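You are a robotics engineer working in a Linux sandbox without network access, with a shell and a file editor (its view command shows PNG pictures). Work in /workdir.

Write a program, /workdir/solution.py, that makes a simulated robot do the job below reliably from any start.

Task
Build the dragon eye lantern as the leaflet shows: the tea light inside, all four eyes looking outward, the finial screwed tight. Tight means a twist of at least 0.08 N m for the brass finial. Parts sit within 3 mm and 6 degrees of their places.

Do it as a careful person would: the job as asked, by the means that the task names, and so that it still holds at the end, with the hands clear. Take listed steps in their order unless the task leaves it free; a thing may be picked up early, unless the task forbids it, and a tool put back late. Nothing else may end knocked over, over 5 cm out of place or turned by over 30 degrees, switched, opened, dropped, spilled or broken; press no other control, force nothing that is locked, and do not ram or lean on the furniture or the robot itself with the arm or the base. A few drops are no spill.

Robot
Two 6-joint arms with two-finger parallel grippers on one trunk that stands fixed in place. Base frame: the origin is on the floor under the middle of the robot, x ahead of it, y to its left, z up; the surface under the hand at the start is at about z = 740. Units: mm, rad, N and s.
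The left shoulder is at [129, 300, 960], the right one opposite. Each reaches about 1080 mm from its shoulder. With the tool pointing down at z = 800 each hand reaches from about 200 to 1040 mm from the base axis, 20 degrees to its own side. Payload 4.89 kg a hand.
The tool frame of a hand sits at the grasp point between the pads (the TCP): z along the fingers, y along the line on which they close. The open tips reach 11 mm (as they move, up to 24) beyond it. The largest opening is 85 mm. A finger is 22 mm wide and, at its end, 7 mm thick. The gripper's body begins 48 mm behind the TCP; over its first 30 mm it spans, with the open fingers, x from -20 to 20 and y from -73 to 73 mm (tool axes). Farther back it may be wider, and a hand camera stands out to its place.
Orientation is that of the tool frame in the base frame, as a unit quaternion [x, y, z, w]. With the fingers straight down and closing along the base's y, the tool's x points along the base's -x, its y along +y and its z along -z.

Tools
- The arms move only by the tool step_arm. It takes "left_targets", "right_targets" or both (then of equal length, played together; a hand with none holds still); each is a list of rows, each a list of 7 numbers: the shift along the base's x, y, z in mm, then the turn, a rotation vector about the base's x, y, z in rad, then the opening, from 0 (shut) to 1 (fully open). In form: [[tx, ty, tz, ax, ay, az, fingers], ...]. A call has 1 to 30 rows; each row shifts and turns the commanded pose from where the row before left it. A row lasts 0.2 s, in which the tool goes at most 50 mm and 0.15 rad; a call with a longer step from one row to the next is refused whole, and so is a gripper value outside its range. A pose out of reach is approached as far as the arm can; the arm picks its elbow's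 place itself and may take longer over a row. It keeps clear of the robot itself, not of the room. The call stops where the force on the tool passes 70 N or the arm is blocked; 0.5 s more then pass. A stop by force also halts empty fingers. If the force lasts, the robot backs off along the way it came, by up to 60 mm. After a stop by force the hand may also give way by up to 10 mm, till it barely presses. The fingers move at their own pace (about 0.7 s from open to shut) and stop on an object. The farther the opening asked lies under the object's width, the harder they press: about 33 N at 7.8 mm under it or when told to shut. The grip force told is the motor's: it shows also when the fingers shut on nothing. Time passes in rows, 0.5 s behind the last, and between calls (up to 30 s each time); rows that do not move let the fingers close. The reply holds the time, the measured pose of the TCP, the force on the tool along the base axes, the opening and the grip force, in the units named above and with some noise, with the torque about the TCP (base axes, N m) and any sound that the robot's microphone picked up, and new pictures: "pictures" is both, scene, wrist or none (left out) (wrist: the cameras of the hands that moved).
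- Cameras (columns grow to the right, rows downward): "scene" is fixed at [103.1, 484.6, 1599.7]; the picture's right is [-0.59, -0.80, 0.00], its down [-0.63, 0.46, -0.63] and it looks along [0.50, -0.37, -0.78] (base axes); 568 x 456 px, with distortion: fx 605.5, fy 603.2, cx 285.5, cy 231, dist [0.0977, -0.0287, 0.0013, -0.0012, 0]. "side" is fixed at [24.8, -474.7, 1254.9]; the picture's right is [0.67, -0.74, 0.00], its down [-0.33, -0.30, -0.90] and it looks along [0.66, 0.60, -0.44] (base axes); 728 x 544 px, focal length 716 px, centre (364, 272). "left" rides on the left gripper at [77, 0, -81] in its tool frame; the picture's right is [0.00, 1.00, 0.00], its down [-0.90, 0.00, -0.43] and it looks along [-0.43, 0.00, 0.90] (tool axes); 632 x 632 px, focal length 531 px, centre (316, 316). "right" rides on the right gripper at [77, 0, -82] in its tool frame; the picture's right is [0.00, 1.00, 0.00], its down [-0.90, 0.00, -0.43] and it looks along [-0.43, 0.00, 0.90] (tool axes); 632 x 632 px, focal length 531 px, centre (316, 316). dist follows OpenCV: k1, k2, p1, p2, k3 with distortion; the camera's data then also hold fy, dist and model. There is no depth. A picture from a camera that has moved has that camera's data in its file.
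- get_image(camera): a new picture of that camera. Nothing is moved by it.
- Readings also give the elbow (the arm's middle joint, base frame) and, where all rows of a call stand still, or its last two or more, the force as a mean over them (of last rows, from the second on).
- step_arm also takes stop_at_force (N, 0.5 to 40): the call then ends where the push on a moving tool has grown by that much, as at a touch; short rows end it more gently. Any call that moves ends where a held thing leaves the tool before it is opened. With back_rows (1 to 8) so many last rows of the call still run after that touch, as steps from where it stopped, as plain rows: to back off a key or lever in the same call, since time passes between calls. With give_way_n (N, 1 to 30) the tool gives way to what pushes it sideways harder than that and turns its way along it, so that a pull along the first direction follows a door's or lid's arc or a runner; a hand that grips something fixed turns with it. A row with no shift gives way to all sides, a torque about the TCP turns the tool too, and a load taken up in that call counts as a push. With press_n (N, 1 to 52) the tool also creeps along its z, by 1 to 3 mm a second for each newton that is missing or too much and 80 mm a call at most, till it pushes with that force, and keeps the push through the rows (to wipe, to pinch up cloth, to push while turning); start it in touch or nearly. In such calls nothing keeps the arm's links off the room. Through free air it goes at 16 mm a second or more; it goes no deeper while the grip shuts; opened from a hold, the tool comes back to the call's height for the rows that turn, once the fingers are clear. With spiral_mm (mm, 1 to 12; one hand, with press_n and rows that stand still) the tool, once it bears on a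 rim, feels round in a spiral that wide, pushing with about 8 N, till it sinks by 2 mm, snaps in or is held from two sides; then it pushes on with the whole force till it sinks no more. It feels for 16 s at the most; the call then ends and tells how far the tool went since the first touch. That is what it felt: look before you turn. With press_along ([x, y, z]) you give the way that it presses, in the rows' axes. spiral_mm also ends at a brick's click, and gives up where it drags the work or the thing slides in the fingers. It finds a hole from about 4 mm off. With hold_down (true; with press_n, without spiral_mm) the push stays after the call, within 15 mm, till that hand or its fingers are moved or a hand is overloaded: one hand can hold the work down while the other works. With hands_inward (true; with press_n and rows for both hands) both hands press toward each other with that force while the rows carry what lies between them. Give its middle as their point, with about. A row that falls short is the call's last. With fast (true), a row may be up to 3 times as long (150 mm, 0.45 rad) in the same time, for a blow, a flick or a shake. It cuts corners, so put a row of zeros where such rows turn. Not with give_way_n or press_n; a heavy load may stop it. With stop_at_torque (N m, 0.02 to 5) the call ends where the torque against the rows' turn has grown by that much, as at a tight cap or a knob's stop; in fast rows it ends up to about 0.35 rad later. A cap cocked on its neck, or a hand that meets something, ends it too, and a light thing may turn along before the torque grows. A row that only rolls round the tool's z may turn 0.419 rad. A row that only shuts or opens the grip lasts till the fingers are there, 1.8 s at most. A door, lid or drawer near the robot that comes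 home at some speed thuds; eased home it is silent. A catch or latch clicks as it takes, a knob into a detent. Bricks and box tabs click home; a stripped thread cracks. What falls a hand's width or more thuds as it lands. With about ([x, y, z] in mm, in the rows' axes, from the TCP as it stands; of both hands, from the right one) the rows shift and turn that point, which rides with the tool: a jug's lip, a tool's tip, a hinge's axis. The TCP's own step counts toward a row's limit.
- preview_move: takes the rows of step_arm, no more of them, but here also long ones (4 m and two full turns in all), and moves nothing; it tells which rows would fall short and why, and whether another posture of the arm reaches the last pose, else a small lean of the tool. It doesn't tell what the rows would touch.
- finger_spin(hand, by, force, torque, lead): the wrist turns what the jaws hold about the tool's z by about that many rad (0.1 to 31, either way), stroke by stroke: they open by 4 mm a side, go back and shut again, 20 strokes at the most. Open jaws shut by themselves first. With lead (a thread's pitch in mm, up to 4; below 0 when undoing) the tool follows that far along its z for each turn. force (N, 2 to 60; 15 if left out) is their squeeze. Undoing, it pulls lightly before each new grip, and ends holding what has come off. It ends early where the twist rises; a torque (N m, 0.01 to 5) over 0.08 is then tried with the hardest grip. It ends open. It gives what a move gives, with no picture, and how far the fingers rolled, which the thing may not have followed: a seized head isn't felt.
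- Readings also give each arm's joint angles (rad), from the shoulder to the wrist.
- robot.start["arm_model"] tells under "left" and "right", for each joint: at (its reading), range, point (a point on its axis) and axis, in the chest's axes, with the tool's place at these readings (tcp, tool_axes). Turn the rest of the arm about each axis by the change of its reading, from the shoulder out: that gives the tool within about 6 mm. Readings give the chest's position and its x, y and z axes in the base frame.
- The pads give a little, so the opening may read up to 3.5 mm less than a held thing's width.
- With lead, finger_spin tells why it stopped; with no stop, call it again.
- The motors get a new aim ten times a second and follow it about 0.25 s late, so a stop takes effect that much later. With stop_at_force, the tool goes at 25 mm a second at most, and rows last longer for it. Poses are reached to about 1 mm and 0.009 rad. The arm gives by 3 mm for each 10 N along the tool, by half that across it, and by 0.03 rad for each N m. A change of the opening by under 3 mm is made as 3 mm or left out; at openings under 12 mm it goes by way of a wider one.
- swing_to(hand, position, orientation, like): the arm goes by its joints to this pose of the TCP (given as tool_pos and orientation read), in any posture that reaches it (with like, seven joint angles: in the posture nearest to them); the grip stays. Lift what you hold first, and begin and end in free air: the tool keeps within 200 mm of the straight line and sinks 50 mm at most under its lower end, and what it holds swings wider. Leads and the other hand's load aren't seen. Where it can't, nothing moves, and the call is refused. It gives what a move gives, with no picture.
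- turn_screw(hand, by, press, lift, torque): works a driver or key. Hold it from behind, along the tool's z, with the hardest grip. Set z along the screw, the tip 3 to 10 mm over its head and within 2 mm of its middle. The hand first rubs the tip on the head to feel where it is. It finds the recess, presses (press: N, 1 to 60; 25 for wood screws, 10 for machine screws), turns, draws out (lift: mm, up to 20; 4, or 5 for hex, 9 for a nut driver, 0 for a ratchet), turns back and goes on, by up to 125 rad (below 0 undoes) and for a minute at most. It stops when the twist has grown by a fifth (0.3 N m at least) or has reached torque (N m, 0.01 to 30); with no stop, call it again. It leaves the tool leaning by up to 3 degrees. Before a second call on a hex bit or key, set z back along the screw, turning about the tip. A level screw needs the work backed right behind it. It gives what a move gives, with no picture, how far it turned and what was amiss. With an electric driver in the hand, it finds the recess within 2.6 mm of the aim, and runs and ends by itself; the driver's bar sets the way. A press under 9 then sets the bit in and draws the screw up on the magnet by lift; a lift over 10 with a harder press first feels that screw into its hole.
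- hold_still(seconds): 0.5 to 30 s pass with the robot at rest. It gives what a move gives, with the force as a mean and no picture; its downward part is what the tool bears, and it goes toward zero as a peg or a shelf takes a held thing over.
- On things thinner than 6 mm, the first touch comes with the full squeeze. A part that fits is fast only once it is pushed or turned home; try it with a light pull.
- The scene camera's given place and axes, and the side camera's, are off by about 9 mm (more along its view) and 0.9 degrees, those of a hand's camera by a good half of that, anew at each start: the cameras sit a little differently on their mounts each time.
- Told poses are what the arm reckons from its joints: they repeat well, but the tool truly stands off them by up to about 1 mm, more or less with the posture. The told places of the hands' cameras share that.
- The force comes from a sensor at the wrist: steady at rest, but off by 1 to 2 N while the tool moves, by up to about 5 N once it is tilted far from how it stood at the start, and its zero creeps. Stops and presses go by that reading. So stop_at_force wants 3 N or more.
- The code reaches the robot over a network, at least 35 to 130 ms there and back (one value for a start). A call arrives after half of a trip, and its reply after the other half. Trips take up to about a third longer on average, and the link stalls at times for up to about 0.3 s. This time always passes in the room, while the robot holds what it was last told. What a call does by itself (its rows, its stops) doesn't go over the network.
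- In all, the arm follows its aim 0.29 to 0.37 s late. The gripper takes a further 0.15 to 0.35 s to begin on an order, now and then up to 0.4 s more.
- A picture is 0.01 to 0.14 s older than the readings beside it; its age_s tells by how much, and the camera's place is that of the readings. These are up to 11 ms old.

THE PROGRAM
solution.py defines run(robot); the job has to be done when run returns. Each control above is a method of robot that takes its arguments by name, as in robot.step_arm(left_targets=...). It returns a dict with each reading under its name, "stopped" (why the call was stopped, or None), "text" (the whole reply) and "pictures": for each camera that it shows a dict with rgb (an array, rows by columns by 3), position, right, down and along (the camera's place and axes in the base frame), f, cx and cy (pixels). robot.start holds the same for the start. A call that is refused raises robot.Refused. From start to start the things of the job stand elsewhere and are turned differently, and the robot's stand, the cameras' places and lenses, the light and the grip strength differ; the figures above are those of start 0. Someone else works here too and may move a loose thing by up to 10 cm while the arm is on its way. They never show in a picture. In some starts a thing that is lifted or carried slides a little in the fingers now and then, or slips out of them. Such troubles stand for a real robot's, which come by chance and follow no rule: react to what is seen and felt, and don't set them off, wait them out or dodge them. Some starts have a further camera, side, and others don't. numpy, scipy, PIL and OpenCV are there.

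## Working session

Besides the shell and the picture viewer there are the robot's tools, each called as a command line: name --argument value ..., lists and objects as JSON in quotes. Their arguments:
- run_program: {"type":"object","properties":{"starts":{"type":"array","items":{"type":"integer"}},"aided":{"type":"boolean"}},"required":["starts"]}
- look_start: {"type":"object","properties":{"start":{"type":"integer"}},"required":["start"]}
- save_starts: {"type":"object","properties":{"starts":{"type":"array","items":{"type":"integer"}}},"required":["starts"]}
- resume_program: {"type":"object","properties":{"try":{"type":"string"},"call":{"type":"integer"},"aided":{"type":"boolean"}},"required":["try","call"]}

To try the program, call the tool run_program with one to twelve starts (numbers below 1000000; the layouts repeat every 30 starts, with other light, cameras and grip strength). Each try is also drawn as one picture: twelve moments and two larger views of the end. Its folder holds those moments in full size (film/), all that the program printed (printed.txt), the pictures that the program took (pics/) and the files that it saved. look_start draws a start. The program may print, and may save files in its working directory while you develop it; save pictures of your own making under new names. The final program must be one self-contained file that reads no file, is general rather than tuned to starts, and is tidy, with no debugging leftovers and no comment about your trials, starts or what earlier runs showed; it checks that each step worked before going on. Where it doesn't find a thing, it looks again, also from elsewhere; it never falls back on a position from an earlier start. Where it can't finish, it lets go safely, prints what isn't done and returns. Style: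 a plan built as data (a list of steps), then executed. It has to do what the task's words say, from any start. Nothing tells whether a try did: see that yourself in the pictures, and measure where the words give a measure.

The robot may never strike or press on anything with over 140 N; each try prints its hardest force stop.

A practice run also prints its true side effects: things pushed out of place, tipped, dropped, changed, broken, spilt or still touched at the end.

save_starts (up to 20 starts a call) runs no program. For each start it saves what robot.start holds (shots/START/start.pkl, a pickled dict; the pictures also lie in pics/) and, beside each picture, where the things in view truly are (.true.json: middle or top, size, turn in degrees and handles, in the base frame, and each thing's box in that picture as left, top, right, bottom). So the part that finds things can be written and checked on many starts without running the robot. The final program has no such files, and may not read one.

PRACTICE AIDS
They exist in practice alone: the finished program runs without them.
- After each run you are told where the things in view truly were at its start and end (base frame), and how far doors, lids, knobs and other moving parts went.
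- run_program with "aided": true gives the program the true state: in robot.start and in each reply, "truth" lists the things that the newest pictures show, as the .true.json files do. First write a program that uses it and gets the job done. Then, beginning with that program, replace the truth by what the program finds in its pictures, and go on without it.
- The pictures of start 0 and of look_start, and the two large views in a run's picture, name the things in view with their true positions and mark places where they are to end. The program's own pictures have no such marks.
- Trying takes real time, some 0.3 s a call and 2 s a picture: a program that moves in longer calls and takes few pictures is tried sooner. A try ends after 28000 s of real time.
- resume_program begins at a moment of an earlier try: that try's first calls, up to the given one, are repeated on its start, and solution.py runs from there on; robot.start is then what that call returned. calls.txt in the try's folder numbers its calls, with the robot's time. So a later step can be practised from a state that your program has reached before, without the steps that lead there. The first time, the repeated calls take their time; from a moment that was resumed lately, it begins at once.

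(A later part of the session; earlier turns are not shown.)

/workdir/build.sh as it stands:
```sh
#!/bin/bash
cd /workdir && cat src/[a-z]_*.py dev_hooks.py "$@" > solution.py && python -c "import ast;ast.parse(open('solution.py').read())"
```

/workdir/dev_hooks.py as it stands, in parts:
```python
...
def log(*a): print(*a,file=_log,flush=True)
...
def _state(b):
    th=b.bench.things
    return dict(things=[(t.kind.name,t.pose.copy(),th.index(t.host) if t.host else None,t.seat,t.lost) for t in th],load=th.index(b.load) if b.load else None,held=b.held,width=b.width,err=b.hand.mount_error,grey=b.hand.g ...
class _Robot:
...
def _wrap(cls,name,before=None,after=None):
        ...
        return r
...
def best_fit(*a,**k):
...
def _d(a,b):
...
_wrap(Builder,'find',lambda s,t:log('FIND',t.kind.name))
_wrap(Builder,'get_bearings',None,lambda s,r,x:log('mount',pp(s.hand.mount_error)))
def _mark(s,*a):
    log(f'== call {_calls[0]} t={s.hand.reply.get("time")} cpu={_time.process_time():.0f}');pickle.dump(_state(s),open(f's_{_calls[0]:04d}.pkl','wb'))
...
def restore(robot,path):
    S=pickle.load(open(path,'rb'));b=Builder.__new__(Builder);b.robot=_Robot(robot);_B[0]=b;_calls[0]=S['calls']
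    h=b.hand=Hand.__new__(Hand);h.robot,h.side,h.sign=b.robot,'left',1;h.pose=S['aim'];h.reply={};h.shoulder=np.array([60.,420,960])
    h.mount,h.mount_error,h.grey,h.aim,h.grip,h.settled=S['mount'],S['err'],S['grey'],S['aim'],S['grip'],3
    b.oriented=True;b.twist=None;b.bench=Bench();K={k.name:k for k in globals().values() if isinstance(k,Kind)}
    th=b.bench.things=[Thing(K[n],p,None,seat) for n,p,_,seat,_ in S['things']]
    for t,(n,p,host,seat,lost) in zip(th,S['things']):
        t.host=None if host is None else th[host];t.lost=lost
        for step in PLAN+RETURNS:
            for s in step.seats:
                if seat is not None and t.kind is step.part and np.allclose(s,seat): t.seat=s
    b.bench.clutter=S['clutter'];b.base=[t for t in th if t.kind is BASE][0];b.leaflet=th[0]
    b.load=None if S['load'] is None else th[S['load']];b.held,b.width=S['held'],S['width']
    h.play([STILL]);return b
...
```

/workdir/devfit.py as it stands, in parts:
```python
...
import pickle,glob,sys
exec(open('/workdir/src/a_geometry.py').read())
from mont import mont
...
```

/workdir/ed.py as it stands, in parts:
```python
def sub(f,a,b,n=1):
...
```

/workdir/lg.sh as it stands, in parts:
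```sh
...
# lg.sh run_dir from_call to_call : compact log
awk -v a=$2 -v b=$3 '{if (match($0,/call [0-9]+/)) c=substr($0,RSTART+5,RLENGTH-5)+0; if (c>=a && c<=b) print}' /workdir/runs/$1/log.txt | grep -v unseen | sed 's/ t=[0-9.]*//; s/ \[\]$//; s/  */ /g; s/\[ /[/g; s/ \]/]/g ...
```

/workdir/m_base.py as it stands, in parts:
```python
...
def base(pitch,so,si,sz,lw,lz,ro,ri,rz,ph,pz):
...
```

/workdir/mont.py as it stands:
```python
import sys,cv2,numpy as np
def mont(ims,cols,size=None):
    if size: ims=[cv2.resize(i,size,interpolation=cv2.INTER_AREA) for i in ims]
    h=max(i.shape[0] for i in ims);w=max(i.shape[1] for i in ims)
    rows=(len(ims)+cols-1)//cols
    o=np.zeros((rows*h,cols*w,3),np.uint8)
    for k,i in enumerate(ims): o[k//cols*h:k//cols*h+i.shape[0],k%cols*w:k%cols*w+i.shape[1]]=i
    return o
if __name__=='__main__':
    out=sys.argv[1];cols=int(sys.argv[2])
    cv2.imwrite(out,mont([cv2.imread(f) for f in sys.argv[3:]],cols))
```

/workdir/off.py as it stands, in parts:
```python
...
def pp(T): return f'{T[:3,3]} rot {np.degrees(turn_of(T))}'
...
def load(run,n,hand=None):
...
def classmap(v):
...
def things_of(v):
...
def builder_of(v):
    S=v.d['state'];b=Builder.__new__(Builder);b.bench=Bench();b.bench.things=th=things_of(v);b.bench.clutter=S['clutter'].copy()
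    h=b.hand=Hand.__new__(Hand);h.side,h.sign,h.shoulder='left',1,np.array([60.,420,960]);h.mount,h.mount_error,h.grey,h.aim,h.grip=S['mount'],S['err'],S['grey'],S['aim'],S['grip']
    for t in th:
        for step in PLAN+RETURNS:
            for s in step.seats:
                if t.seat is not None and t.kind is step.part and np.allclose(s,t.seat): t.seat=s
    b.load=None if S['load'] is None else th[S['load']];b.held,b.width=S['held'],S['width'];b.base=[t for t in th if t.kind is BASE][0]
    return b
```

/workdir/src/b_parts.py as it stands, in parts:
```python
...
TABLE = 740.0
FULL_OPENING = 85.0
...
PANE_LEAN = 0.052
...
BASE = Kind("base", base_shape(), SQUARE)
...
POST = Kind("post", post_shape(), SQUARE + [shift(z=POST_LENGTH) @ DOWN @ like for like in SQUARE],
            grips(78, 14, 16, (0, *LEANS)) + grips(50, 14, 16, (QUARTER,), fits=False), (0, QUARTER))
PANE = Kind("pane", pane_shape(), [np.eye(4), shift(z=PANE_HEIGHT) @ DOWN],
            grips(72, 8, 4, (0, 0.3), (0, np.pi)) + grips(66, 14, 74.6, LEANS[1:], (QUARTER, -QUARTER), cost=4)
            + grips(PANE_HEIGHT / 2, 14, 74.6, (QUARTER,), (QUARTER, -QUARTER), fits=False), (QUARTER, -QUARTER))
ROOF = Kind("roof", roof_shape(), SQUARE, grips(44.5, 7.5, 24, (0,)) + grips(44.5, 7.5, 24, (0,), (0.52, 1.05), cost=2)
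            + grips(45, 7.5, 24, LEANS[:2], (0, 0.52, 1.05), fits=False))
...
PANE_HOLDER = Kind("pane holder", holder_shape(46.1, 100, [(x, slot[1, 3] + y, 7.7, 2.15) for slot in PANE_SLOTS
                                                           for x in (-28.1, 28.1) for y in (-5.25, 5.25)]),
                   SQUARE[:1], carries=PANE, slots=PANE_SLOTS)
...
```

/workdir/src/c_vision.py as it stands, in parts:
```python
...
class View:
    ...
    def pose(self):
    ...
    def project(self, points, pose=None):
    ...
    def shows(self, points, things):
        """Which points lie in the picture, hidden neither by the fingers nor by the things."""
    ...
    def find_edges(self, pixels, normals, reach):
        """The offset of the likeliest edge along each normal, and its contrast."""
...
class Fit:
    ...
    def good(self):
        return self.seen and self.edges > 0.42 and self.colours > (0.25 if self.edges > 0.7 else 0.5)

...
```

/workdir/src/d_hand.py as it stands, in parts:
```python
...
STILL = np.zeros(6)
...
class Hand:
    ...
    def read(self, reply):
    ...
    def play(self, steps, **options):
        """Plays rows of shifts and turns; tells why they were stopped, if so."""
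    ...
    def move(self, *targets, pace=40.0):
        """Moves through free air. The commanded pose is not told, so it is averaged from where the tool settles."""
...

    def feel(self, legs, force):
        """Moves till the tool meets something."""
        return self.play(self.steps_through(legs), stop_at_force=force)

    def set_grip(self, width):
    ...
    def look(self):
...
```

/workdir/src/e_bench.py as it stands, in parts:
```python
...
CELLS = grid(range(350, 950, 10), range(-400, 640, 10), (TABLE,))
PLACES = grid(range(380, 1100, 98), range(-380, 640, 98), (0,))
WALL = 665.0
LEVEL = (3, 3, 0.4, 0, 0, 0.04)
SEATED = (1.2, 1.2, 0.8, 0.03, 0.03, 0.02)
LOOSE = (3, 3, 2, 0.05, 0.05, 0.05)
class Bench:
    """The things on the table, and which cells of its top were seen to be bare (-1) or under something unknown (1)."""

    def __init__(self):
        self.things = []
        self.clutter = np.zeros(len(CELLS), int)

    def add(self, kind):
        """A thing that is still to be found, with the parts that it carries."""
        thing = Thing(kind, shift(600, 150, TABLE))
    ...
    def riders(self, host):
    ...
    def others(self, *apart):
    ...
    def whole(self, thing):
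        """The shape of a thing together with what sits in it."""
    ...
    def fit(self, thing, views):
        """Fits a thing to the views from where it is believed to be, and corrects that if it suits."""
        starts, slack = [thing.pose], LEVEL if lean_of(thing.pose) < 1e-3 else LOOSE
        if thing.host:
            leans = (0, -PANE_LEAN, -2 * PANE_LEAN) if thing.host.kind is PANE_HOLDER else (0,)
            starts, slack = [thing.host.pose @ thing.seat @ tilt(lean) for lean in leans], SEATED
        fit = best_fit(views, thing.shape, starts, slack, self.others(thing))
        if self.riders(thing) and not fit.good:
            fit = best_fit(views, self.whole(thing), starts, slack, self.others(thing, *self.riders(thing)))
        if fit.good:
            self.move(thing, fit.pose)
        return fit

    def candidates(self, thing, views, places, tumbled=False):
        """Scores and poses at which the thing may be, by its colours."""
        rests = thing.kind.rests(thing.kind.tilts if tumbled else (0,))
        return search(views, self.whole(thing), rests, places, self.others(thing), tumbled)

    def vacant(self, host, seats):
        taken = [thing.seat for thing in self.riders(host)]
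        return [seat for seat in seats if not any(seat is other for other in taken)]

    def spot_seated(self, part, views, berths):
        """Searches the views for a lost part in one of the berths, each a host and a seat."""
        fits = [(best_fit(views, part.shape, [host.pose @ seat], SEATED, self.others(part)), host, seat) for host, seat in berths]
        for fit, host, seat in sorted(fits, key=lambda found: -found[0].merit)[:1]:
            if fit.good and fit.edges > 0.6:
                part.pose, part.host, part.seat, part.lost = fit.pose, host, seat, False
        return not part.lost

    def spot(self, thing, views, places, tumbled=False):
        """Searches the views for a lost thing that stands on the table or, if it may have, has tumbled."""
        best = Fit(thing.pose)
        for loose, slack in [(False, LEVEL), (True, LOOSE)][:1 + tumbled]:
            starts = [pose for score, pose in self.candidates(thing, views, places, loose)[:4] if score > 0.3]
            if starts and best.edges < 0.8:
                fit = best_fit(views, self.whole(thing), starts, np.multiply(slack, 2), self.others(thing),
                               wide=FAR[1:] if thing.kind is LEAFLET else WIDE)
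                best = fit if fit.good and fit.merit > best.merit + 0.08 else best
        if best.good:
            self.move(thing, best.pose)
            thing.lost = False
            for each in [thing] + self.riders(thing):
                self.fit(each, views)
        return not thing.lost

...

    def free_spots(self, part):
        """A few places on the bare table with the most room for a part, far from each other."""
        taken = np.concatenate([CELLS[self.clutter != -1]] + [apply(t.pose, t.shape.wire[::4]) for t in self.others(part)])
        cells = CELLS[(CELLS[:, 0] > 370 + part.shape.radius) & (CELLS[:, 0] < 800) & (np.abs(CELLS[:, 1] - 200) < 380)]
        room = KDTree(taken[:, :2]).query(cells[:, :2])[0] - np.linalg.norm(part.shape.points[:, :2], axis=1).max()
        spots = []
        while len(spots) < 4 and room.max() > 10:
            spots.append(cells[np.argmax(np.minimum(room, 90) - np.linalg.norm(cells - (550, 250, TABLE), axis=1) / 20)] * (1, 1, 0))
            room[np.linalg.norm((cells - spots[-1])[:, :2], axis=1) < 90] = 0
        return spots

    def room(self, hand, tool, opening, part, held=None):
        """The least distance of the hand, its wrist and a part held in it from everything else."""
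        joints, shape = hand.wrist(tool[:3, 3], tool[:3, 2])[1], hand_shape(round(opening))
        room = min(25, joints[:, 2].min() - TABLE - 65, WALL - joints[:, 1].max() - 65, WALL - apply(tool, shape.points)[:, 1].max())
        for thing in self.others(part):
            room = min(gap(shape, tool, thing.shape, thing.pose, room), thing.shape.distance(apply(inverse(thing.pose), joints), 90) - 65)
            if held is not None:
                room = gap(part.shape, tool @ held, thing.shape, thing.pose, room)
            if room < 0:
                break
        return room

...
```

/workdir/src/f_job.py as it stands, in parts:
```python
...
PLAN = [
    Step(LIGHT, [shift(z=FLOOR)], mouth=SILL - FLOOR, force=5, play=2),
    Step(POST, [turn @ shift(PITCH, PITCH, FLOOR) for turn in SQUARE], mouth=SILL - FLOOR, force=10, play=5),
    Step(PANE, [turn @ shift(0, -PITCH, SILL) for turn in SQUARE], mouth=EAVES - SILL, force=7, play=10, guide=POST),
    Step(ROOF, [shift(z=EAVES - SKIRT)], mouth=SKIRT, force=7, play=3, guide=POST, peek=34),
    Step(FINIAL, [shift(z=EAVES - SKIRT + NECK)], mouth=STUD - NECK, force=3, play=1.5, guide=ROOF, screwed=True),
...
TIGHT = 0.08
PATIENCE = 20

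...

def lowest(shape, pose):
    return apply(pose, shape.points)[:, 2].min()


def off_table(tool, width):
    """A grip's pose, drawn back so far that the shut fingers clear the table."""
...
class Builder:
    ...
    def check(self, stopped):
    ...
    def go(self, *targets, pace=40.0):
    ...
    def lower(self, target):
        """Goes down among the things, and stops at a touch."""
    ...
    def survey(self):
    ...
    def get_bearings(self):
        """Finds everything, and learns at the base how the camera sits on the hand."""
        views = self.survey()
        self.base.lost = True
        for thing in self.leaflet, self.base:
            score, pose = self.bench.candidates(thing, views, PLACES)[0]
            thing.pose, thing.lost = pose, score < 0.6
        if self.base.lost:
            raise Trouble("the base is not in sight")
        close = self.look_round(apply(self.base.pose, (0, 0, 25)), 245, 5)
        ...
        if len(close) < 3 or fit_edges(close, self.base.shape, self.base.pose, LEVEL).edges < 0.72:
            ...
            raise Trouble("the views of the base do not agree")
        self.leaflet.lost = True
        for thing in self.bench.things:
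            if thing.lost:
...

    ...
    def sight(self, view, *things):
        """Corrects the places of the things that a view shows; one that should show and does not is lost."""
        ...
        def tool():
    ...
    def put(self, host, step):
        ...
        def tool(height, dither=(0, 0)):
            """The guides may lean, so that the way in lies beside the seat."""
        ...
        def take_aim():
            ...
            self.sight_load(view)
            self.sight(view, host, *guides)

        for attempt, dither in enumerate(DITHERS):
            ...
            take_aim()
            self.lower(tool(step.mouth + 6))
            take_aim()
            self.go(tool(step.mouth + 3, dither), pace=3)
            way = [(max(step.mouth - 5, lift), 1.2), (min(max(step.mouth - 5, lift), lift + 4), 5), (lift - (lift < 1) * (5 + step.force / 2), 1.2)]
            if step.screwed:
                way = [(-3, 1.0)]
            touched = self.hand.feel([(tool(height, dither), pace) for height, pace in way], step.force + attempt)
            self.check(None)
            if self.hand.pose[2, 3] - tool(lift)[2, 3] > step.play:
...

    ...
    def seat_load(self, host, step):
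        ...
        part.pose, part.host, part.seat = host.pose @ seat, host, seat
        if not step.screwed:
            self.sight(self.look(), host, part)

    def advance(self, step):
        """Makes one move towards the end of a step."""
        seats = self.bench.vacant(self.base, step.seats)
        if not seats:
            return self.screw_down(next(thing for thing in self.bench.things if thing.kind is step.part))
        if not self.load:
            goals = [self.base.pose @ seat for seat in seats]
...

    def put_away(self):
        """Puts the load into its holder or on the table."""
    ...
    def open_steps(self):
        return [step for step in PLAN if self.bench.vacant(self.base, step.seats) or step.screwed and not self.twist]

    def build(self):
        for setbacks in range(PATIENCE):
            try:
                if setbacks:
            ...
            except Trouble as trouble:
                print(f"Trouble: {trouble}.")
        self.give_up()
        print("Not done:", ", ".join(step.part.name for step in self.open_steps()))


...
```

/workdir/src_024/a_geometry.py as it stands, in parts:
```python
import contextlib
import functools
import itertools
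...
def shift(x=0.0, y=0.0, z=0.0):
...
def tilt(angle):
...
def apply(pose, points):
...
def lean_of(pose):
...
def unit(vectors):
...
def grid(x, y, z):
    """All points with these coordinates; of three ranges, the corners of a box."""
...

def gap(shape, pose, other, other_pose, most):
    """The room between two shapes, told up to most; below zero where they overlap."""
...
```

```bash
cd /workdir && sed -n '183,275p' runs/027_start16/log.txt | sed 's/ t=[0-9.]*//; s/ \[\]$//; s/  */ /g; s/\[ /[/g; s/ \]/]/g' | grep -v "^ look\|holder" | cut -c1-175
```

```text
PUT
 load n162 e0.91 t0.93 c0.87 [-0.19 0.13 0.08] [0.05 0.1 0.07] held [1.19 -0.92 88.37] rot [-0.05 0.6 -0.42]
 fit base n507 e0.93 t0.93 c0.98 [-0.13 0.3 -0.01] [0. 0. 0.03]
 fit post n102 e0.93 t0.93 c1.00 [-0.15 0.09 0.02] [0.13 -0.23 0.01]
 fit post n33 e0.91 t0.88 c1.00 [-0.02 0.05 -0.01] [0.19 -0.09 -0.01]
 load n161 e0.90 t0.91 c0.87 [0.05 0.01 -0.01] [0.01 -0.03 0.02] held [1.14 -0.9 88.38] rot [-0.06 0.57 -0.43]
 fit base n521 e0.89 t0.89 c0.97 [-0.2 0.18 0.] [0. 0. -0.03]
 fit post n109 e0.92 t0.90 c1.00 [-0.18 0.03 0.] [0.13 -0.15 -0.06]
 fit post n0 e0.00 t0.00 c0.00 unseen [0. 0. 0.] [0. 0. -0.]
 feel 7N to 848.1 call 171 p=[565. 99.3 856.4] F=[-0.5 -0.4 0.2] M=[0.07 -0.15 -0.03] w=4.2 gf=37.9 stop=row 30 : touch
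 grip 12 call 172 p=[565.1 99.4 856.4] F=[0. -0.5 0.1] M=[0.09 -0.03 -0.03] w=12.2 gf=0.1 stop=None
 fit base n581 e0.95 t0.95 c0.96 [0.09 -0.25 0.01] [0. 0. 0.08]
 fit pane n129 e0.94 t0.94 c0.94 [-0.07 -0.02 0.01] [0.4 -0.12 -0.02]
== call 175 cpu=82
PICK pane [560.43 354.55 751.78] rot [2.21 -2.74 -103.71] grip [0. 0. 88.5] rot [0. 0. 180.]
 fit pane n155 e0.82 t0.89 c0.87 [0.26 -0.25 0.09] [0.08 -0.09 -0.06]
 grip -5.0 call 181 p=[556.3 355.5 839.6] F=[0. -0.2 0.] M=[0.05 0.03 -0.05] w=4.2 gf=37.8 stop=None
 load n165 e0.78 t0.82 c0.85 [0.68 -0.2 2.26] [0.31 0.11 0.25] held [-0.1 -0.83 85.88] rot [-0.45 0.28 179.76]
PUT
 load n161 e0.87 t0.77 c0.82 [-0. 0.18 -1.91] [-0.02 0.09 0.12] held [0.08 -0.85 87.78] rot [-0.49 0.15 179.65]
 fit base n436 e0.87 t0.88 c0.99 [0.04 -0.12 -0.07] [0. 0. -0.03]
 fit post n0 e0.00 t0.00 c0.00 unseen [0. 0. 0.] [0. 0. 0.]
 fit post n101 e0.82 t0.83 c0.95 [-0.09 0.14 0.04] [-0.04 -0.32 0.09]
 load n160 e0.84 t0.75 c0.80 [-0.04 -0.04 -0.04] [-0.06 0.04 0.] held [0.04 -0.89 87.82] rot [-0.6 0.09 179.64]
 fit base n441 e0.88 t0.87 c0.99 [-0.05 -0.07 -0.05] [0. 0. -0.]
 fit post n0 e0.00 t0.00 c0.00 unseen [0. 0. 0.] [0. 0. -0.]
 fit post n105 e0.87 t0.88 c0.98 [-0.09 0.19 0.06] [-0.01 -0.33 0.05]
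 feel 7N to 847.4 call 191 p=[611. 135. 866.4] F=[0. -0.7 -3.2] M=[-0.02 -0.05 -0.07] w=4.2 gf=37.9 stop=row 24 : touch
 load n116 e0.86 t0.77 c0.79 [-0.01 -0.11 -0.85] [0.08 0.01 -0.07] held [-0.07 -0.89 88.67] rot [-0.47 0.07 179.71]
 grip 12 call 193 p=[610.9 135.1 867.6] F=[-0.2 -0.3 0.1] M=[0.06 -0.06 -0.03] w=12.2 gf=0.2 stop=None
 fit base n504 e0.95 t0.94 c0.96 [-0.22 0.13 -0.01] [0. 0. -0.02]
 fit pane n132 e0.63 t0.48 c0.91 [0.16 -0.04 0.02] [0.14 1.24 -0.42]
== call 196 cpu=86
PICK pane [609.51 343.46 750.95] rot [2.06 -2.52 -103.52] grip [0. 0. 88.5] rot [0. 0. 180.]
 fit pane n176 e0.69 t0.83 c0.92 [0.32 -0.32 0.12] [-0.03 -0.25 -0.09]
 grip -5.0 call 202 p=[605.9 343.6 839.5] F=[-1.2 -0.2 0.] M=[0.12 -0.03 -0.06] w=4.2 gf=37.8 stop=None
 load n161 e0.88 t0.90 c0.86 [0.66 -0.33 0.47] [-0.04 0.19 0.45] held [0.28 -0.75 87.68] rot [0.09 0.27 179.55]
PUT
 load n161 e0.87 t0.90 c0.92 [0.11 -0.17 0.09] [-0.04 -0.09 0.05] held [0.43 -0.87 87.59] rot [0.14 0.13 179.5]
 fit base n374 e0.91 t0.92 c0.99 [0.39 0.39 -0.06] [0. 0. 0.04]
 fit post n91 e0.98 t0.98 c0.91 [-0.15 -0.38 -0.01] [1.75 -0.05 0.02]
 fit post n0 e0.00 t0.00 c0.00 unseen [0. 0. 0.] [0. 0. -0.]
 load n161 e0.91 t0.93 c0.94 [0.03 -0. 0.02] [0. -0.02 -0.] held [0.43 -0.9 87.58] rot [0.13 0.09 179.5]
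 fit base n368 e0.95 t0.96 c0.96 [-0.07 -0.23 -0.04] [0. 0. -0.04]
 fit post n94 e0.79 t0.77 c0.91 [-0.18 -0.41 -0.11] [2.05 -0.01 -0.03]
 fit post n0 e0.00 t0.00 c0.00 unseen [0. 0. 0.] [0. 0. 0.]
 feel 7N to 847.1 call 212 p=[526.3 144.1 855.6] F=[-0.3 0. 0.7] M=[0.01 -0.1 -0.04] w=4.2 gf=37.8 stop=row 30 : touch
 grip 12 call 213 p=[526.3 144.1 855.6] F=[-0.2 0. -0.4] M=[0.01 -0.06 -0.02] w=12.2 gf=0.0 stop=None
 fit base n425 e0.90 t0.91 c0.93 [0.22 0.17 -0.04] [0. 0. -0.01]
 fit pane n140 e0.87 t0.77 c0.85 [-0.1 -0.18 -0.04] [0.49 0.03 -0.26]
== call 216 cpu=89
PICK roof [517.83 -177.66 739.87] rot [0. 0. 11.24] grip [0. 0. 61.2] rot [0. 0. 0.]
 fit roof n452 e0.80 t0.81 c0.99 [-0.63 -0.44 0.24] [0. 0. 0.13]
 fit roof n482 e0.73 t0.75 c0.98 [-0.29 -0.1 0.03] [0. 0. 0.02]
 grip 15.0 call 225 p=[517. -177.8 802.1] F=[0.7 0.4 0.3] M=[0.12 -0.02 0.] w=23.9 gf=41.4 stop=None
 load n499 e0.77 t0.76 c0.98 [-0.77 0.28 -0.31] [0.01 0. -0.2] held [0.06 -0.7 62.27] rot [0. 0.01 0.2]
PUT
 load n509 e0.80 t0.82 c0.98 [-0.03 -0.09 0.02] [0.33 -0.01 0.01] held [0.08 -0.78 62.25] rot [-0.33 0.03 0.19]
 fit base n253 e0.88 t0.88 c0.92 [-0.28 -0.36 0.] [0. 0. 0.08]
 fit post n138 e0.84 t0.78 c0.83 [-0.33 -0.48 0.09] [1.82 -0.25 0.1]
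 fit post n0 e0.00 t0.00 c0.00 unseen [0. 0. 0.] [0. 0. -0.]
 fit post n136 e0.82 t0.78 c0.94 [0.06 0.4 0.1] [-1.64 0.06 0.1]
 fit post n0 e0.00 t0.00 c0.00 unseen [0. 0. 0.] [0. 0. 0.]
 load n509 e0.82 t0.84 c0.98 [-0.01 -0.02 0.] [0.05 -0.01 -0.] held [0.08 -0.8 62.25] rot [-0.37 0.02 0.19]
 fit base n187 e0.92 t0.92 c1.00 [-0.03 -0.12 -0.04] [0. 0. -0.06]
 fit post n28 e0.98 t0.97 c0.90 [-0.07 -0.08 -0.] [0.39 -0.78 0.08]
 fit post n0 e0.00 t0.00 c0.00 unseen [0. 0. 0.] [0. 0. -0.]
 fit post n26 e0.99 t0.99 c1.00 [0.07 -0.01 0.] [-0.49 -0.6 -0.05]
 fit post n0 e0.00 t0.00 c0.00 unseen [0. 0. 0.] [0. 0. -0.]
 feel 7N to 897.7 call 235 p=[567.6 141.3 913.3] F=[0.5 -0.2 -0.2] M=[0.01 0.03 -0.05] w=23.9 gf=41.0 stop=row 8 : touch
 load n506 e0.78 t0.80 c0.99 [0.53 -0.02 0.02] [-0.01 -0.77 0.01] held [-0.45 -0.77 62.24] rot [-0.43 -0.75 0.18]
```

```bash
cd /workdir && export OMP_NUM_THREADS=1 && grep -n "look" runs/027_start16/log.txt | awk '$5>=180 && $5<=196' | sed 's/  */ /g' | cut -c1-120; cat > t_a.py <<'E'
exec(open('off.py').read())
run='runs/027_start16'
import re
ns=[int(l.split()[1]) for l in open(run+'/log.txt') if l.startswith('  look') and 170<=int(l.split()[3])<=196]
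for n in ns:
    v=load(run,n);th=things_of(v);base=[t for t in th if t.kind is BASE][0]
    print(n,'base',pp(base.pose))
    for t in th:
        if t.kind is POST and t.host is base: print('   believed top off',apply(t.pose-base.pose@t.seat,(0,0,100)),apply(t.pose,(0,0,50)))
    for t in v.d['truth']:
        if t['name'] in('grooved post','eye pane','lantern base') and abs(t['centre'][1]-141)<80: print('   true',t['name'],t['centre'],t['yaw'],t['tilt'])
E
python t_a.py | tail -62
```

```text
205: look 51 call 184 t=380.1 at [555.77 355.03 956.53] rot [-2.69 -1.99 76.03]
208: look 52 call 186 t=386.9 at [611.87 136. 956.15] rot [ -0.05 0.03 -95.56]
213: look 53 call 189 t=390.6 at [611.97 135.8 946.25] rot [ -0.05 0.03 -95.55]
219: look 54 call 192 t=398.5 at [611.35 135.07 866.86] rot [ 0.39 -0.09 -95.59]
222: look 55 call 196 t=404.0 at [611.18 135.07 908.18] rot [ 0.39 0.02 -95.57]
   believed top off [-0.19 -0.29 -0.01] [606.38  94.88 802.23]
   believed top off [-0.08 -0.46  0.02] [530.18 185.84 802.26]
   believed top off [-0.35 -0.28  0.06] [613.68 178.55 802.3 ]
   true lantern base [568.0, 141.0, 754.0] -5.0 0
   true grooved post [613.0, 178.0, 802.0] -95.0 0
   true eye pane [572.0, 186.0, 809.0] 175.0 0
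   true grooved post [530.0, 186.0, 802.0] -95.0 0
   true eye pane [563.0, 95.0, 809.0] -5.0 0
   true grooved post [606.0, 95.0, 802.0] -96.0 0
   true grooved post [522.0, 103.0, 802.0] -5.0 0
52 base [568.38 140.56 740.24] rot [ 0.    0.   -5.09]
   believed top off [-0.45 -0.2   0.  ] [522.5  102.37 802.24]
   believed top off [-0.19 -0.29 -0.01] [606.38  94.88 802.23]
   believed top off [-0.08 -0.46  0.02] [530.18 185.84 802.26]
   believed top off [-0.35 -0.28  0.06] [613.68 178.55 802.3 ]
   true lantern base [568.0, 141.0, 754.0] -5.0 0
   true grooved post [613.0, 178.0, 802.0] -95.0 0
   true eye pane [572.0, 186.0, 809.0] 175.0 0
   true grooved post [530.0, 186.0, 802.0] -95.0 0
   true eye pane [563.0, 95.0, 809.0] -5.0 0
   true grooved post [606.0, 95.0, 802.0] -96.0 0
   true eye pane [614.0, 135.0, 907.0] 84.0 0
   true grooved post [522.0, 103.0, 802.0] -5.0 0
53 base [568.42 140.44 740.17] rot [ 0.    0.   -5.12]
   believed top off [-0.45 -0.2   0.  ] [522.52 102.27 802.17]
   believed top off [-0.19 -0.29 -0.01] [606.4   94.73 802.16]
   believed top off [-0.08 -0.46  0.02] [530.25 185.75 802.19]
   believed top off [-0.64  0.21  0.04] [613.64 178.69 802.21]
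   true lantern base [568.0, 141.0, 754.0] -5.0 0
   true grooved post [613.0, 178.0, 802.0] -95.0 0
   true eye pane [572.0, 186.0, 809.0] 175.0 0
   true grooved post [530.0, 186.0, 802.0] -95.0 0
   true eye pane [563.0, 95.0, 809.0] -5.0 0
   true grooved post [606.0, 95.0, 802.0] -96.0 0
   true eye pane [614.0, 135.0, 897.0] 84.0 0
   true grooved post [522.0, 103.0, 802.0] -5.0 0
54 base [568.37 140.37 740.12] rot [ 0.    0.   -5.12]
   believed top off [-0.45 -0.2   0.  ] [522.47 102.21 802.12]
   believed top off [-0.19 -0.29 -0.01] [606.34  94.67 802.11]
   believed top off [-0.08 -0.46  0.02] [530.2  185.68 802.14]
   believed top off [-0.66  0.2   0.06] [613.58 178.65 802.18]
   true lantern base [568.0, 141.0, 754.0] -5.0 0
   true grooved post [613.0, 181.0, 802.0] -95.0 4
   true eye pane [572.0, 189.0, 809.0] 176.0 3
   true grooved post [530.0, 188.0, 802.0] -95.0 3
   true eye pane [563.0, 93.0, 809.0] -6.0 3
   true grooved post [606.0, 92.0, 802.0] -96.0 4
   true eye pane [614.0, 134.0, 817.0] 84.0 0
   true grooved post [522.0, 101.0, 802.0] -5.0 3
55 base [568.37 140.37 740.12] rot [ 0.    0.   -5.12]
   believed top off [-0.45 -0.2   0.  ] [522.47 102.21 802.12]
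   believed top off [-0.19 -0.29 -0.01] [606.34  94.67 802.11]
   believed top off [-0.08 -0.46  0.02] [530.2  185.68 802.14]
   believed top off [-0.66  0.2   0.06] [613.58 178.65 802.18]
   true lantern base [568.0, 141.0, 754.0] -5.0 0
   true grooved post [613.0, 181.0, 803.0] -95.0 3
   true eye pane [572.0, 188.0, 809.0] 175.0 3
   true grooved post [530.0, 188.0, 802.0] -95.0 2
   true eye pane [563.0, 93.0, 809.0] -6.0 3
   true grooved post [606.0, 92.0, 803.0] -95.0 3
   true eye pane [614.0, 134.0, 817.0] 84.0 0
   true grooved post [522.0, 101.0, 802.0] -5.0 2
```

```bash
cd /workdir && export OMP_NUM_THREADS=1 && grep -n -m1 -B8 -A16 "TROUBLE" runs/027_start13/log.txt | sed 's/ t=[0-9.]*//; s/ \[\]$//; s/  */ /g; s/\[ /[/g; s/ \]/]/g' | cut -c1-190; grep -n -m1 -B4 -A10 "TROUBLE" runs/027_start14/log.txt | sed 's/ t=[0-9.]*//; s/ \[\]$//; s/  */ /g; s/\[ /[/g; s/ \]/]/g' | cut -c1-190
```

```text
228- grip -5.0 call 201 p=[705.4 324.7 839.4] F=[-0.7 0.8 0.6] M=[-0.11 -0.1 0.02] w=4.0 gf=22.8 stop=None
229- look 56 call 204 at [705.23 324.73 956.23] rot [2.5 -3.01 -100.68]
230- load n138 e0.89 t0.72 c0.78 [-0.53 0.46 -0.12] [0.15 0.1 0.21] held [0.29 -0.62 88.29] rot [0.13 0.14 -0.21]
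231-PUT
232- look 57 call 206 at [553.69 114.19 958.42] rot [0.38 -0.49 -84.12]
233- load n138 e0.94 t0.92 c0.87 [0.06 0.2 0.4] [0.01 -0.07 0.06] held [0.49 -0.53 87.89] rot [0.06 0.15 -0.27]
234- fit base n381 e0.82 t0.82 c0.99 [0.22 0.45 -0.] [0. 0. -0.09]
235- fit post n78 e0.69 t0.46 c0.33 BAD [-0.18 -0.01 -0.] [-0.01 -0.02 -0.09]
236:TROUBLE the post is not where it was n78 e0.69 t0.46 c0.33 BAD
237-FIND post
238- look 58 call 209 at [484.63 73.83 994.71] rot [0.06 -0.25 -0.34]
239- look 59 call 211 at [568.93 103.79 1030.59] rot [-15.19 22.22 67.58]
240- look 60 call 213 at [569.22 42.13 1030.8] rot [15.14 22.03 -67.5]
241- seated post False None
242- candidates post ['0.35 [420. 120. 740.] 0', '0.34 [421. 115. 740.] 0', '0.30 [424. 115. 740.] 0', '0.24 [427. 111. 740.] 0']
243- candidates post ['1.59 [428. 184. 725.] 82', '1.54 [427. 183. 727.] 85', '1.16 [424. 108. 766.] 15', '1.07 [423. 110. 766.] 10']
244- fit post n805 e0.50 t0.40 c0.86 [0.02 -0.08 0.11] [0.11 0. -0.02]
245- spot post True n805 e0.50 t0.40 c0.86 [427.99 183.83 725.68] rot [82.32 11.87 -9.72]
246-== call 213 cpu=109
247-PUT
248- look 61 call 215 at [556.47 70.79 956.52] rot [0.43 -0.46 -174.11]
249- load n133 e0.88 t0.87 c0.90 [-0.06 0.02 -2.98] [-0.02 0.17 0.04] held [0.42 -0.56 90.87] rot [0.06 -0.02 -0.31]
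250- fit base n451 e0.90 t0.91 c0.98 [-0.11 -0.04 0.] [0. 0. 0.06]
251- feel 6N to 864.9 call 217 p=[557.1 70.9 942.7] F=[-1.2 0.5 1.6] M=[-0.05 -0.13 0.02] w=4.0 gf=22.8 stop=row 6 : touch
252-TROUBLE the arm stopped: stopped in row 6 (left hand): the force on the tool changed by as much as was asked; the commanded pose now lies on the row's line, as far along as the tool got 
60- look 17 call 46 at [644.87 212.86 900.22] rot [0.42 0.23 -41.64]
61- load n146 e0.61 t0.58 c0.66 [-0.07 0.06 0.11] [-0.01 -0.04 0.] held [0.82 -0.25 31.99] rot [-0.05 -0.43 0.]
62- fit base n809 e0.81 t0.79 c0.95 [-0.12 -0.7 0.01] [0. 0. -0.06]
63- look 18 call 49 at [644.41 212.51 806.68] rot [0.01 0.58 -41.63]
64:TROUBLE the tea light does not sit right in the fingers n146 e0.69 t0.66 c0.49 BAD
65-SET DOWN
66- feel 4N to 766.0 call 54 p=[730.7 -80.6 774.4] F=[0.6 -0.5 0.3] M=[0.05 0.08 0.01] w=37.1 gf=7.7 stop=row 13 : touch
67- grip 46 call 55 p=[730.6 -80.6 774.4] F=[0.8 0. -0.1] M=[-0.01 0.12 0.02] w=46.4 gf=0.1 stop=None
68-== call 57 cpu=76
69-PICK tea light [730. -80. 740.] rot [0. 0. -30.] grip [0. 0. 29.29] rot [0. 0. 0.]
70- look 19 call 59 at [730.86 -80.14 892.82] rot [-0.03 0.22 -30.02]
71- fit tea light n113 e0.74 t0.76 c0.95 [0.58 -1.14 0.05] [0. 0. -0.04]
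72- look 20 call 62 at [730.43 -81.25 814.11] rot [-0.04 0.24 -30.02]
73- fit tea light n159 e0.56 t0.54 c0.96 [-0.09 -0.08 0.05] [0. 0. 0.01]
74- grip 33.5 call 66 p=[730.5 -81.3 769.9] F=[0.4 -0.4 0.] M=[0.04 0.05 0.01] w=37.1 gf=9.3 stop=None
```

```bash
cd /workdir && export OMP_NUM_THREADS=1 && cat > t_a.py <<'E'
exec(open('off.py').read())
ims=[]
for run,n in (('runs/027_start13',57),('runs/027_start13',59),('runs/027_start14',18)):
    v=load(run,n);ims+=[(255*(v.image[...,::-1]/255)**.7).astype(np.uint8),classmap(v)]
ims=[cv2.resize(i,None,fx=.75,fy=.75,interpolation=cv2.INTER_AREA) for i in ims]
cv2.imwrite('v/a.png',mont(ims[::2]+ims[1::2],3))
E
python t_a.py
```

```text
(no output)
```

View /workdir/v/a.png

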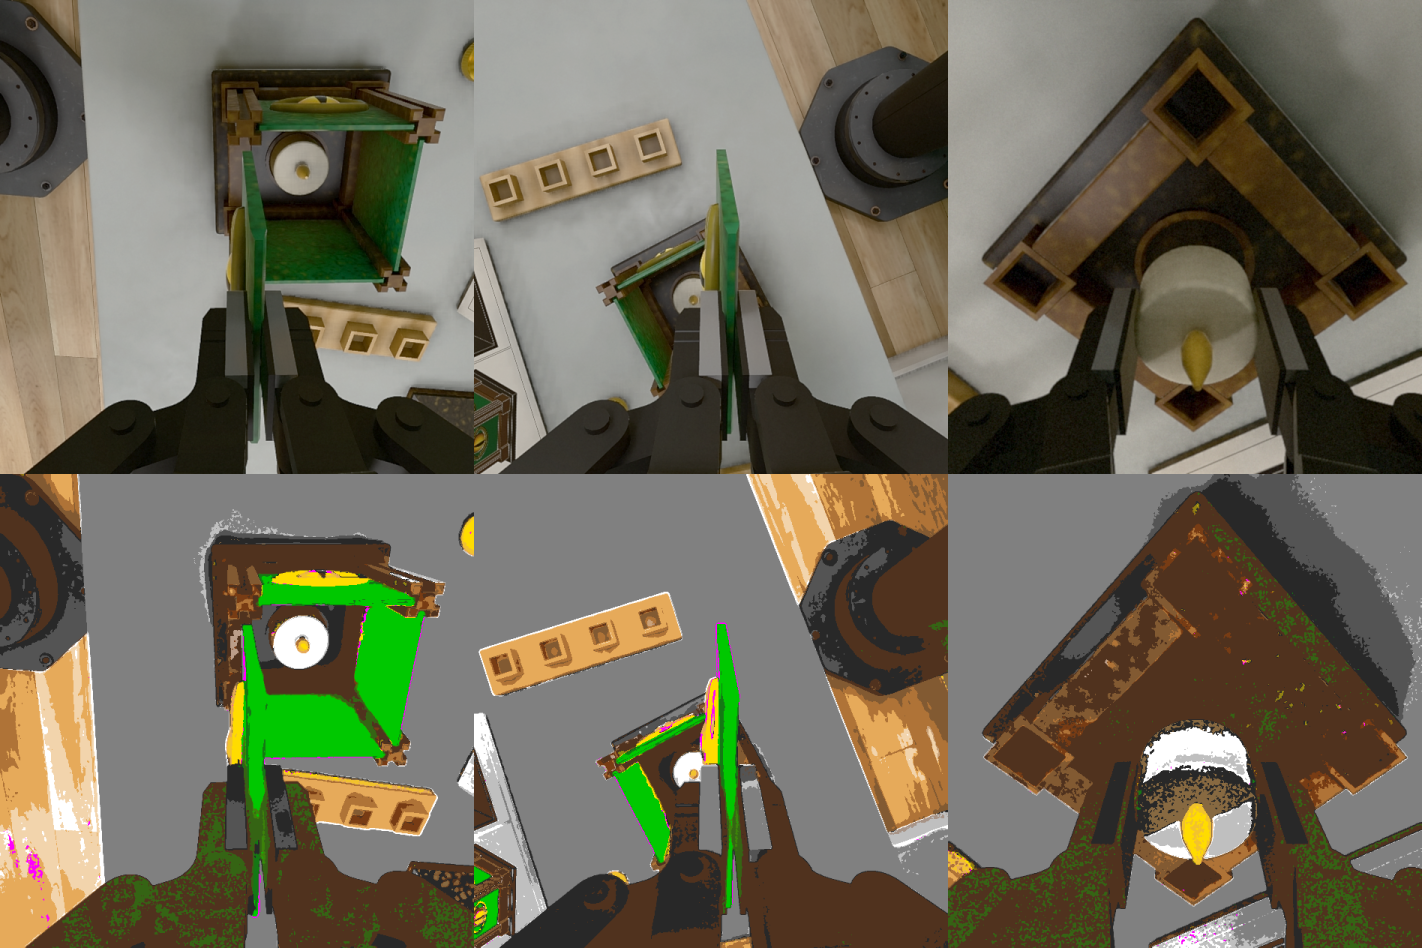

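```bash
cd /workdir && export OMP_NUM_THREADS=1 && rm -rf src_027 && cp -r src src_027 && cat > e1.py <<'E'
from ed import sub
sub('src/a_geometry.py','import contextlib\n','import collections\nimport contextlib\n')
sub('src/c_vision.py','self.edges > 0.42 and self.colours > (0.25 if self.edges > 0.7 else 0.5)','self.edges > 0.42 and self.colours > 0.2 and self.edges + 0.7 * self.colours > 0.83')
sub('src/d_hand.py','''    def feel(self, legs, force):''','''    def home_in(self, target, point):
        """Comes down the last few millimetres to a pose, steering a point that rides with the tool by where it truly is."""
        stopped = self.move(shift(z=4.5) @ target, pace=3)
        for gain in 1.0, 0.6, 0.5:
            miss = apply(target, point) - apply(self.pose, point)
            stopped = stopped or self.play([np.r_[gain * miss[:2], -1.5, 0, 0, 0], STILL])
        return stopped

    def feel(self, legs, force):''')
sub('src/e_bench.py','WALL = 665.0\n','')
sub('src/e_bench.py','''        self.clutter = np.zeros(len(CELLS), int)
''','''        self.clutter = np.zeros(len(CELLS), int)
        self.wall = 720.0
''')
sub('src/e_bench.py','''    """The things on the table, and which cells of its top were seen to be bare (-1) or under something unknown (1)."""''',
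'''    """The things on the table, the wall at its left, and the cells of its top that are bare (-1) or under something unknown (1)."""''')
sub('src/e_bench.py','''        starts, slack = [thing.pose], LEVEL if lean_of(thing.pose) < 1e-3 else LOOSE
        if thing.host:
            leans = (0, -PANE_LEAN, -2 * PANE_LEAN) if thing.host.kind is PANE_HOLDER else (0,)
            starts, slack = [thing.host.pose @ thing.seat @ tilt(lean) for lean in leans], SEATED
        fit = best_fit(views, thing.shape, starts, slack, self.others(thing))
        if self.riders(thing) and not fit.good:
            fit = best_fit(views, self.whole(thing), starts, slack, self.others(thing, *self.riders(thing)))
        if fit.good:
            self.move(thing, fit.pose)
        return fit
''','''        if thing.host:
            fit = self.fit_seated(thing, views, thing.host, thing.seat)
        else:
            slack = LEVEL if lean_of(thing.pose) < 1e-3 else LOOSE
            fit = best_fit(views, thing.shape, [thing.pose], slack, self.others(thing))
            if self.riders(thing) and not fit.good:
                fit = best_fit(views, self.whole(thing), [thing.pose], slack, self.others(thing, *self.riders(thing)))
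        if fit.good:
            self.move(thing, fit.pose)
        return fit

    def fit_seated(self, part, views, host, seat):
        """Fits a part in a seat; a pane may lean in its holder, and it or the roof may be stuck above its seat in the lantern."""
        leans = (0, -PANE_LEAN, -2 * PANE_LEAN) if host.kind is PANE_HOLDER else (0,)
        rises = {PANE: (0, 6, 12, 20, 30), ROOF: (0, 4, 8)}.get(part.kind, (0,)) if host.kind is BASE else (0,)
        starts = [host.pose @ seat @ tilt(lean) @ shift(z=rise) for lean in leans for rise in rises]
        return best_fit(views, part.shape, starts, SEATED, self.others(part))
''')
sub('src/e_bench.py','''(best_fit(views, part.shape, [host.pose @ seat], SEATED, self.others(part)), host, seat)''','''(self.fit_seated(part, views, host, seat), host, seat)''')
sub('src/e_bench.py','''                best = fit if fit.good and fit.merit > best.merit + 0.08 else best
''','''                if fit.good and fit.merit > best.merit + 0.08 and lowest(thing.shape, fit.pose) > TABLE - 4:
                    best = fit
''')
sub('src/e_bench.py','''    def free_spots(self, part):''','''    def note_wall(self, views):
        """The wall stands just beyond the table's left edge, which is the first long line that the views show there."""
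        for y in range(560, 712, 2):
            line, contrasts = grid(range(420, 900, 10), (y,), (TABLE,)), []
            for view in views:
                points = line[view.shows(line, [])]
                pixels = view.project(points)
                if len(points):
                    contrasts += list(view.find_edges(pixels, unit(view.project(points + Y) - pixels), 2)[1])
            if len(contrasts) <= 12 or np.percentile(contrasts, 40) > 14:
                break
        self.wall = y + 8

    def free_spots(self, part):''')
sub('src/e_bench.py','''        cells = CELLS[(CELLS[:, 0] > 370 + part.shape.radius) & (CELLS[:, 0] < 800) & (np.abs(CELLS[:, 1] - 200) < 380)]
''','''        x, y, _ = CELLS.T
        cells = CELLS[(x > 370 + part.shape.radius) & (np.hypot(x - 130, y - 300) < 680) & (y > -180) & (y < self.wall - 130)]
''')
sub('src/e_bench.py','''        room = min(25, joints[:, 2].min() - TABLE - 65, WALL - joints[:, 1].max() - 65, WALL - apply(tool, shape.points)[:, 1].max())
''','''        room = min(25, joints[:, 2].min() - TABLE - 65, self.wall - max(joints[:, 1].max() + 65, apply(tool, shape.points)[:, 1].max()))
''')
sub('src/f_job.py','''def lowest(shape, pose):
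    return apply(pose, shape.points)[:, 2].min()


''','')
sub('src/a_geometry.py','''def gap(shape, pose''','''def lowest(shape, pose):
    return apply(pose, shape.points)[:, 2].min()


def gap(shape, pose''')
sub('src/f_job.py','force=7, play=10,','force=7, play=4.5,')
sub('src/f_job.py','PATIENCE = 20','PATIENCE = 8')
sub('src/f_job.py','''        self.leaflet.lost = True
        for thing''','''        self.bench.note_wall(views)
        self.leaflet.lost = True
        for thing''')
sub('src/f_job.py','''            self.sight(view, host, *guides)
''','''            self.sight(view, host)
            for guide in guides:
                self.bench.fit(guide, [view])
''')
sub('src/f_job.py','''            self.lower(tool(step.mouth + 6))
            take_aim()
            self.go(tool(step.mouth + 3, dither), pace=3)
''','''            self.lower(tool(step.mouth + 9))
            take_aim()
            entry = tool(step.mouth + 3, dither)
            self.check(self.hand.home_in(entry, (self.held @ inverse(like))[:3, 3]))
''')
sub('src/f_job.py','''            touched = self.hand.feel([(tool(height, dither), pace) for height, pace in way], step.force + attempt)
''','''            legs = [(tool(height, dither) @ inverse(entry) @ self.hand.aim, pace) for height, pace in way]
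            touched = self.hand.feel(legs, step.force + attempt)
''')
sub('src/f_job.py','''        if not step.screwed:
            self.sight(self.look(), host, part)
''','''        if not step.screwed:
            self.hand.set_grip(FULL_OPENING)
            view = self.look()
            self.sight(view, host, part)
            for other in self.bench.riders(host):
                if other.kind is step.guide:
                    self.bench.fit(other, [view])
''')
sub('src/f_job.py','''        seats = self.bench.vacant(self.base, step.seats)
        if not seats:''','''        seats = self.bench.vacant(self.base, step.seats)
        if self.load and self.load.kind is not step.part:
            return self.put_away()
        if not seats:''')
sub('src/f_job.py','''        return [step for step in PLAN if self.bench.vacant(self.base, step.seats) or step.screwed and not self.twist]
''','''        """The steps that are still to be done; a part that is stuck above its seat counts as loose."""
        for step, part in itertools.product(PLAN, self.bench.riders(self.base)):
            if part.kind is step.part and step.guide is POST and (part.pose - self.base.pose @ part.seat)[2, 3] > step.play:
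                part.host = part.seat = None
        return [step for step in PLAN if self.bench.vacant(self.base, step.seats) or step.screwed and not self.twist]
''')
sub('src/f_job.py','''        for setbacks in range(PATIENCE):
            try:''','''        setbacks = collections.Counter()
        while max(setbacks.values(), default=0) < PATIENCE:
            try:''')
sub('src/f_job.py','''                print(f"Trouble: {trouble}.")
''','''                print(f"Trouble: {trouble}.")
                setbacks[len(self.bench.riders(self.base))] += 1
''')
sub('dev_hooks.py',"calls=_calls[0])","calls=_calls[0],wall=b.bench.wall)")
sub('dev_hooks.py',"b.bench.clutter=S['clutter'];","b.bench.clutter=S['clutter'];b.bench.wall=S.get('wall',665);")
sub('dev_hooks.py',"log('mount',pp(s.hand.mount_error))","log('mount',pp(s.hand.mount_error),'wall',s.bench.wall)")
sub('dev_hooks.py',"def _mark(","_wrap(Hand,'home_in',None,lambda s,r,x,t,p:log(f'    home {apply(s.pose,p)-apply(t,p)} {_d(t,s.pose)}'))\ndef _mark(")
sub('off.py',"b.bench.clutter=S['clutter'].copy()","b.bench.clutter=S['clutter'].copy();b.bench.wall=S.get('wall',665)")
E
python e1.py && ./build.sh && cat > t_a.py <<'E'
exec(open('off.py').read())
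for run in sorted(glob.glob('runs/024_*')+glob.glob('runs/027_*')):
    vs,_=survey(run);b=Bench();t=time.time();b.note_wall(vs[:6]);print(run[5:],b.wall,f'{time.time()-t:.1f}s',end='; ')
E
python t_a.py
```

```text
024_start0 654 0.0s; 024_start1 604 0.0s; 024_start10 706 0.1s; 024_start5 656 0.0s; 024_start6 606 0.0s; 024_start7 606 0.0s; 024_start8 654 0.0s; 024_start9 654 0.0s; 027_start1 606 0.0s; 027_start11 706 0.1s; 027_start12 606 0.0s; 027_start13 606 0.0s; 027_start14 690 0.1s; 027_start15 604 0.0s; 027_start16 656 0.0s; 027_start17 606 0.0s; 027_start18 606 0.0s; 027_start5 654 0.0s; 027_start8 654 0.0s; 027_start9 654 0.0s; 
```

```bash
cd /workdir && ls t_*.py x_*.py; ls shots | tr '\n' ' '; grep -n -m1 -B12 "TROUBLE" runs/027_start12/log.txt | sed 's/ t=[0-9.]*//; s/ \[\]$//; s/  */ /g; s/\[ /[/g; s/ \]/]/g' | cut -c1-150; cat t_plan.py 2>/dev/null
```

```text
t_a.py
t_load.py
t_search.py
x_light.py
x_res.py
x_screw.py
x_spin.py
0 1 10 11 12 13 14 15 16 17 18 19 2 20 21 22 23 24 25 26 27 28 29 3 4 5 6 7 8 9 237- fit pane n123 e0.83 t0.90 c0.83 [0.14 -0.07 0.06] [0.19 0.4 0.16]
238-== call 206 cpu=68
239-PICK roof [784.8 -192. 740.25] rot [0. 0. 70.85] grip [-5.33 0. 62.22] rot [0. -17.19 0.]
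240- look 57 call 208 at [779.13 -191.22 895.09] rot [-2.9 -16.99 -19.44]
241- fit roof n418 e0.89 t0.89 c1.00 [-0.27 0.6 -0.34] [0. 0. -0.02]
242- look 58 call 211 at [780.2 -190.03 840.66] rot [-2.83 -16.98 -18.96]
243- fit roof n613 e0.81 t0.79 c1.00 [0.25 -0.27 -0.13] [0. 0. -0.02]
244- grip 15.0 call 215 p=[779.8 -189.7 802.6] F=[-1.5 1.5 -0.1] M=[-0.21 -0.24 -0.02] w=23.6 gf=41.8 stop=None
245- look 59 call 218 at [779.78 -190.53 930.94] rot [-2.84 -16.96 -18.95]
246- load n559 e0.84 t0.87 c0.99 [0. 0.7 0.26] [0.01 -0.11 -0.02] held [13.59 0.66 61.29] rot [-0.05 17.09 0.03]
247-SET DOWN
248- MOVE off [3.12 -12.59 0.52] [-0.28 -0.16 -0.89] call 219 p=[598.1 466.8 931.1] F=[-1.2 0.4 -0.9] M=[-0.06 -0.14 -0.04] w=23.6 gf=42.3 stop=row 21
249:TROUBLE the arm stopped: stopped in row 21 (left hand): the arm was blocked (forearm on something outside); the commanded pose is now the measured
```

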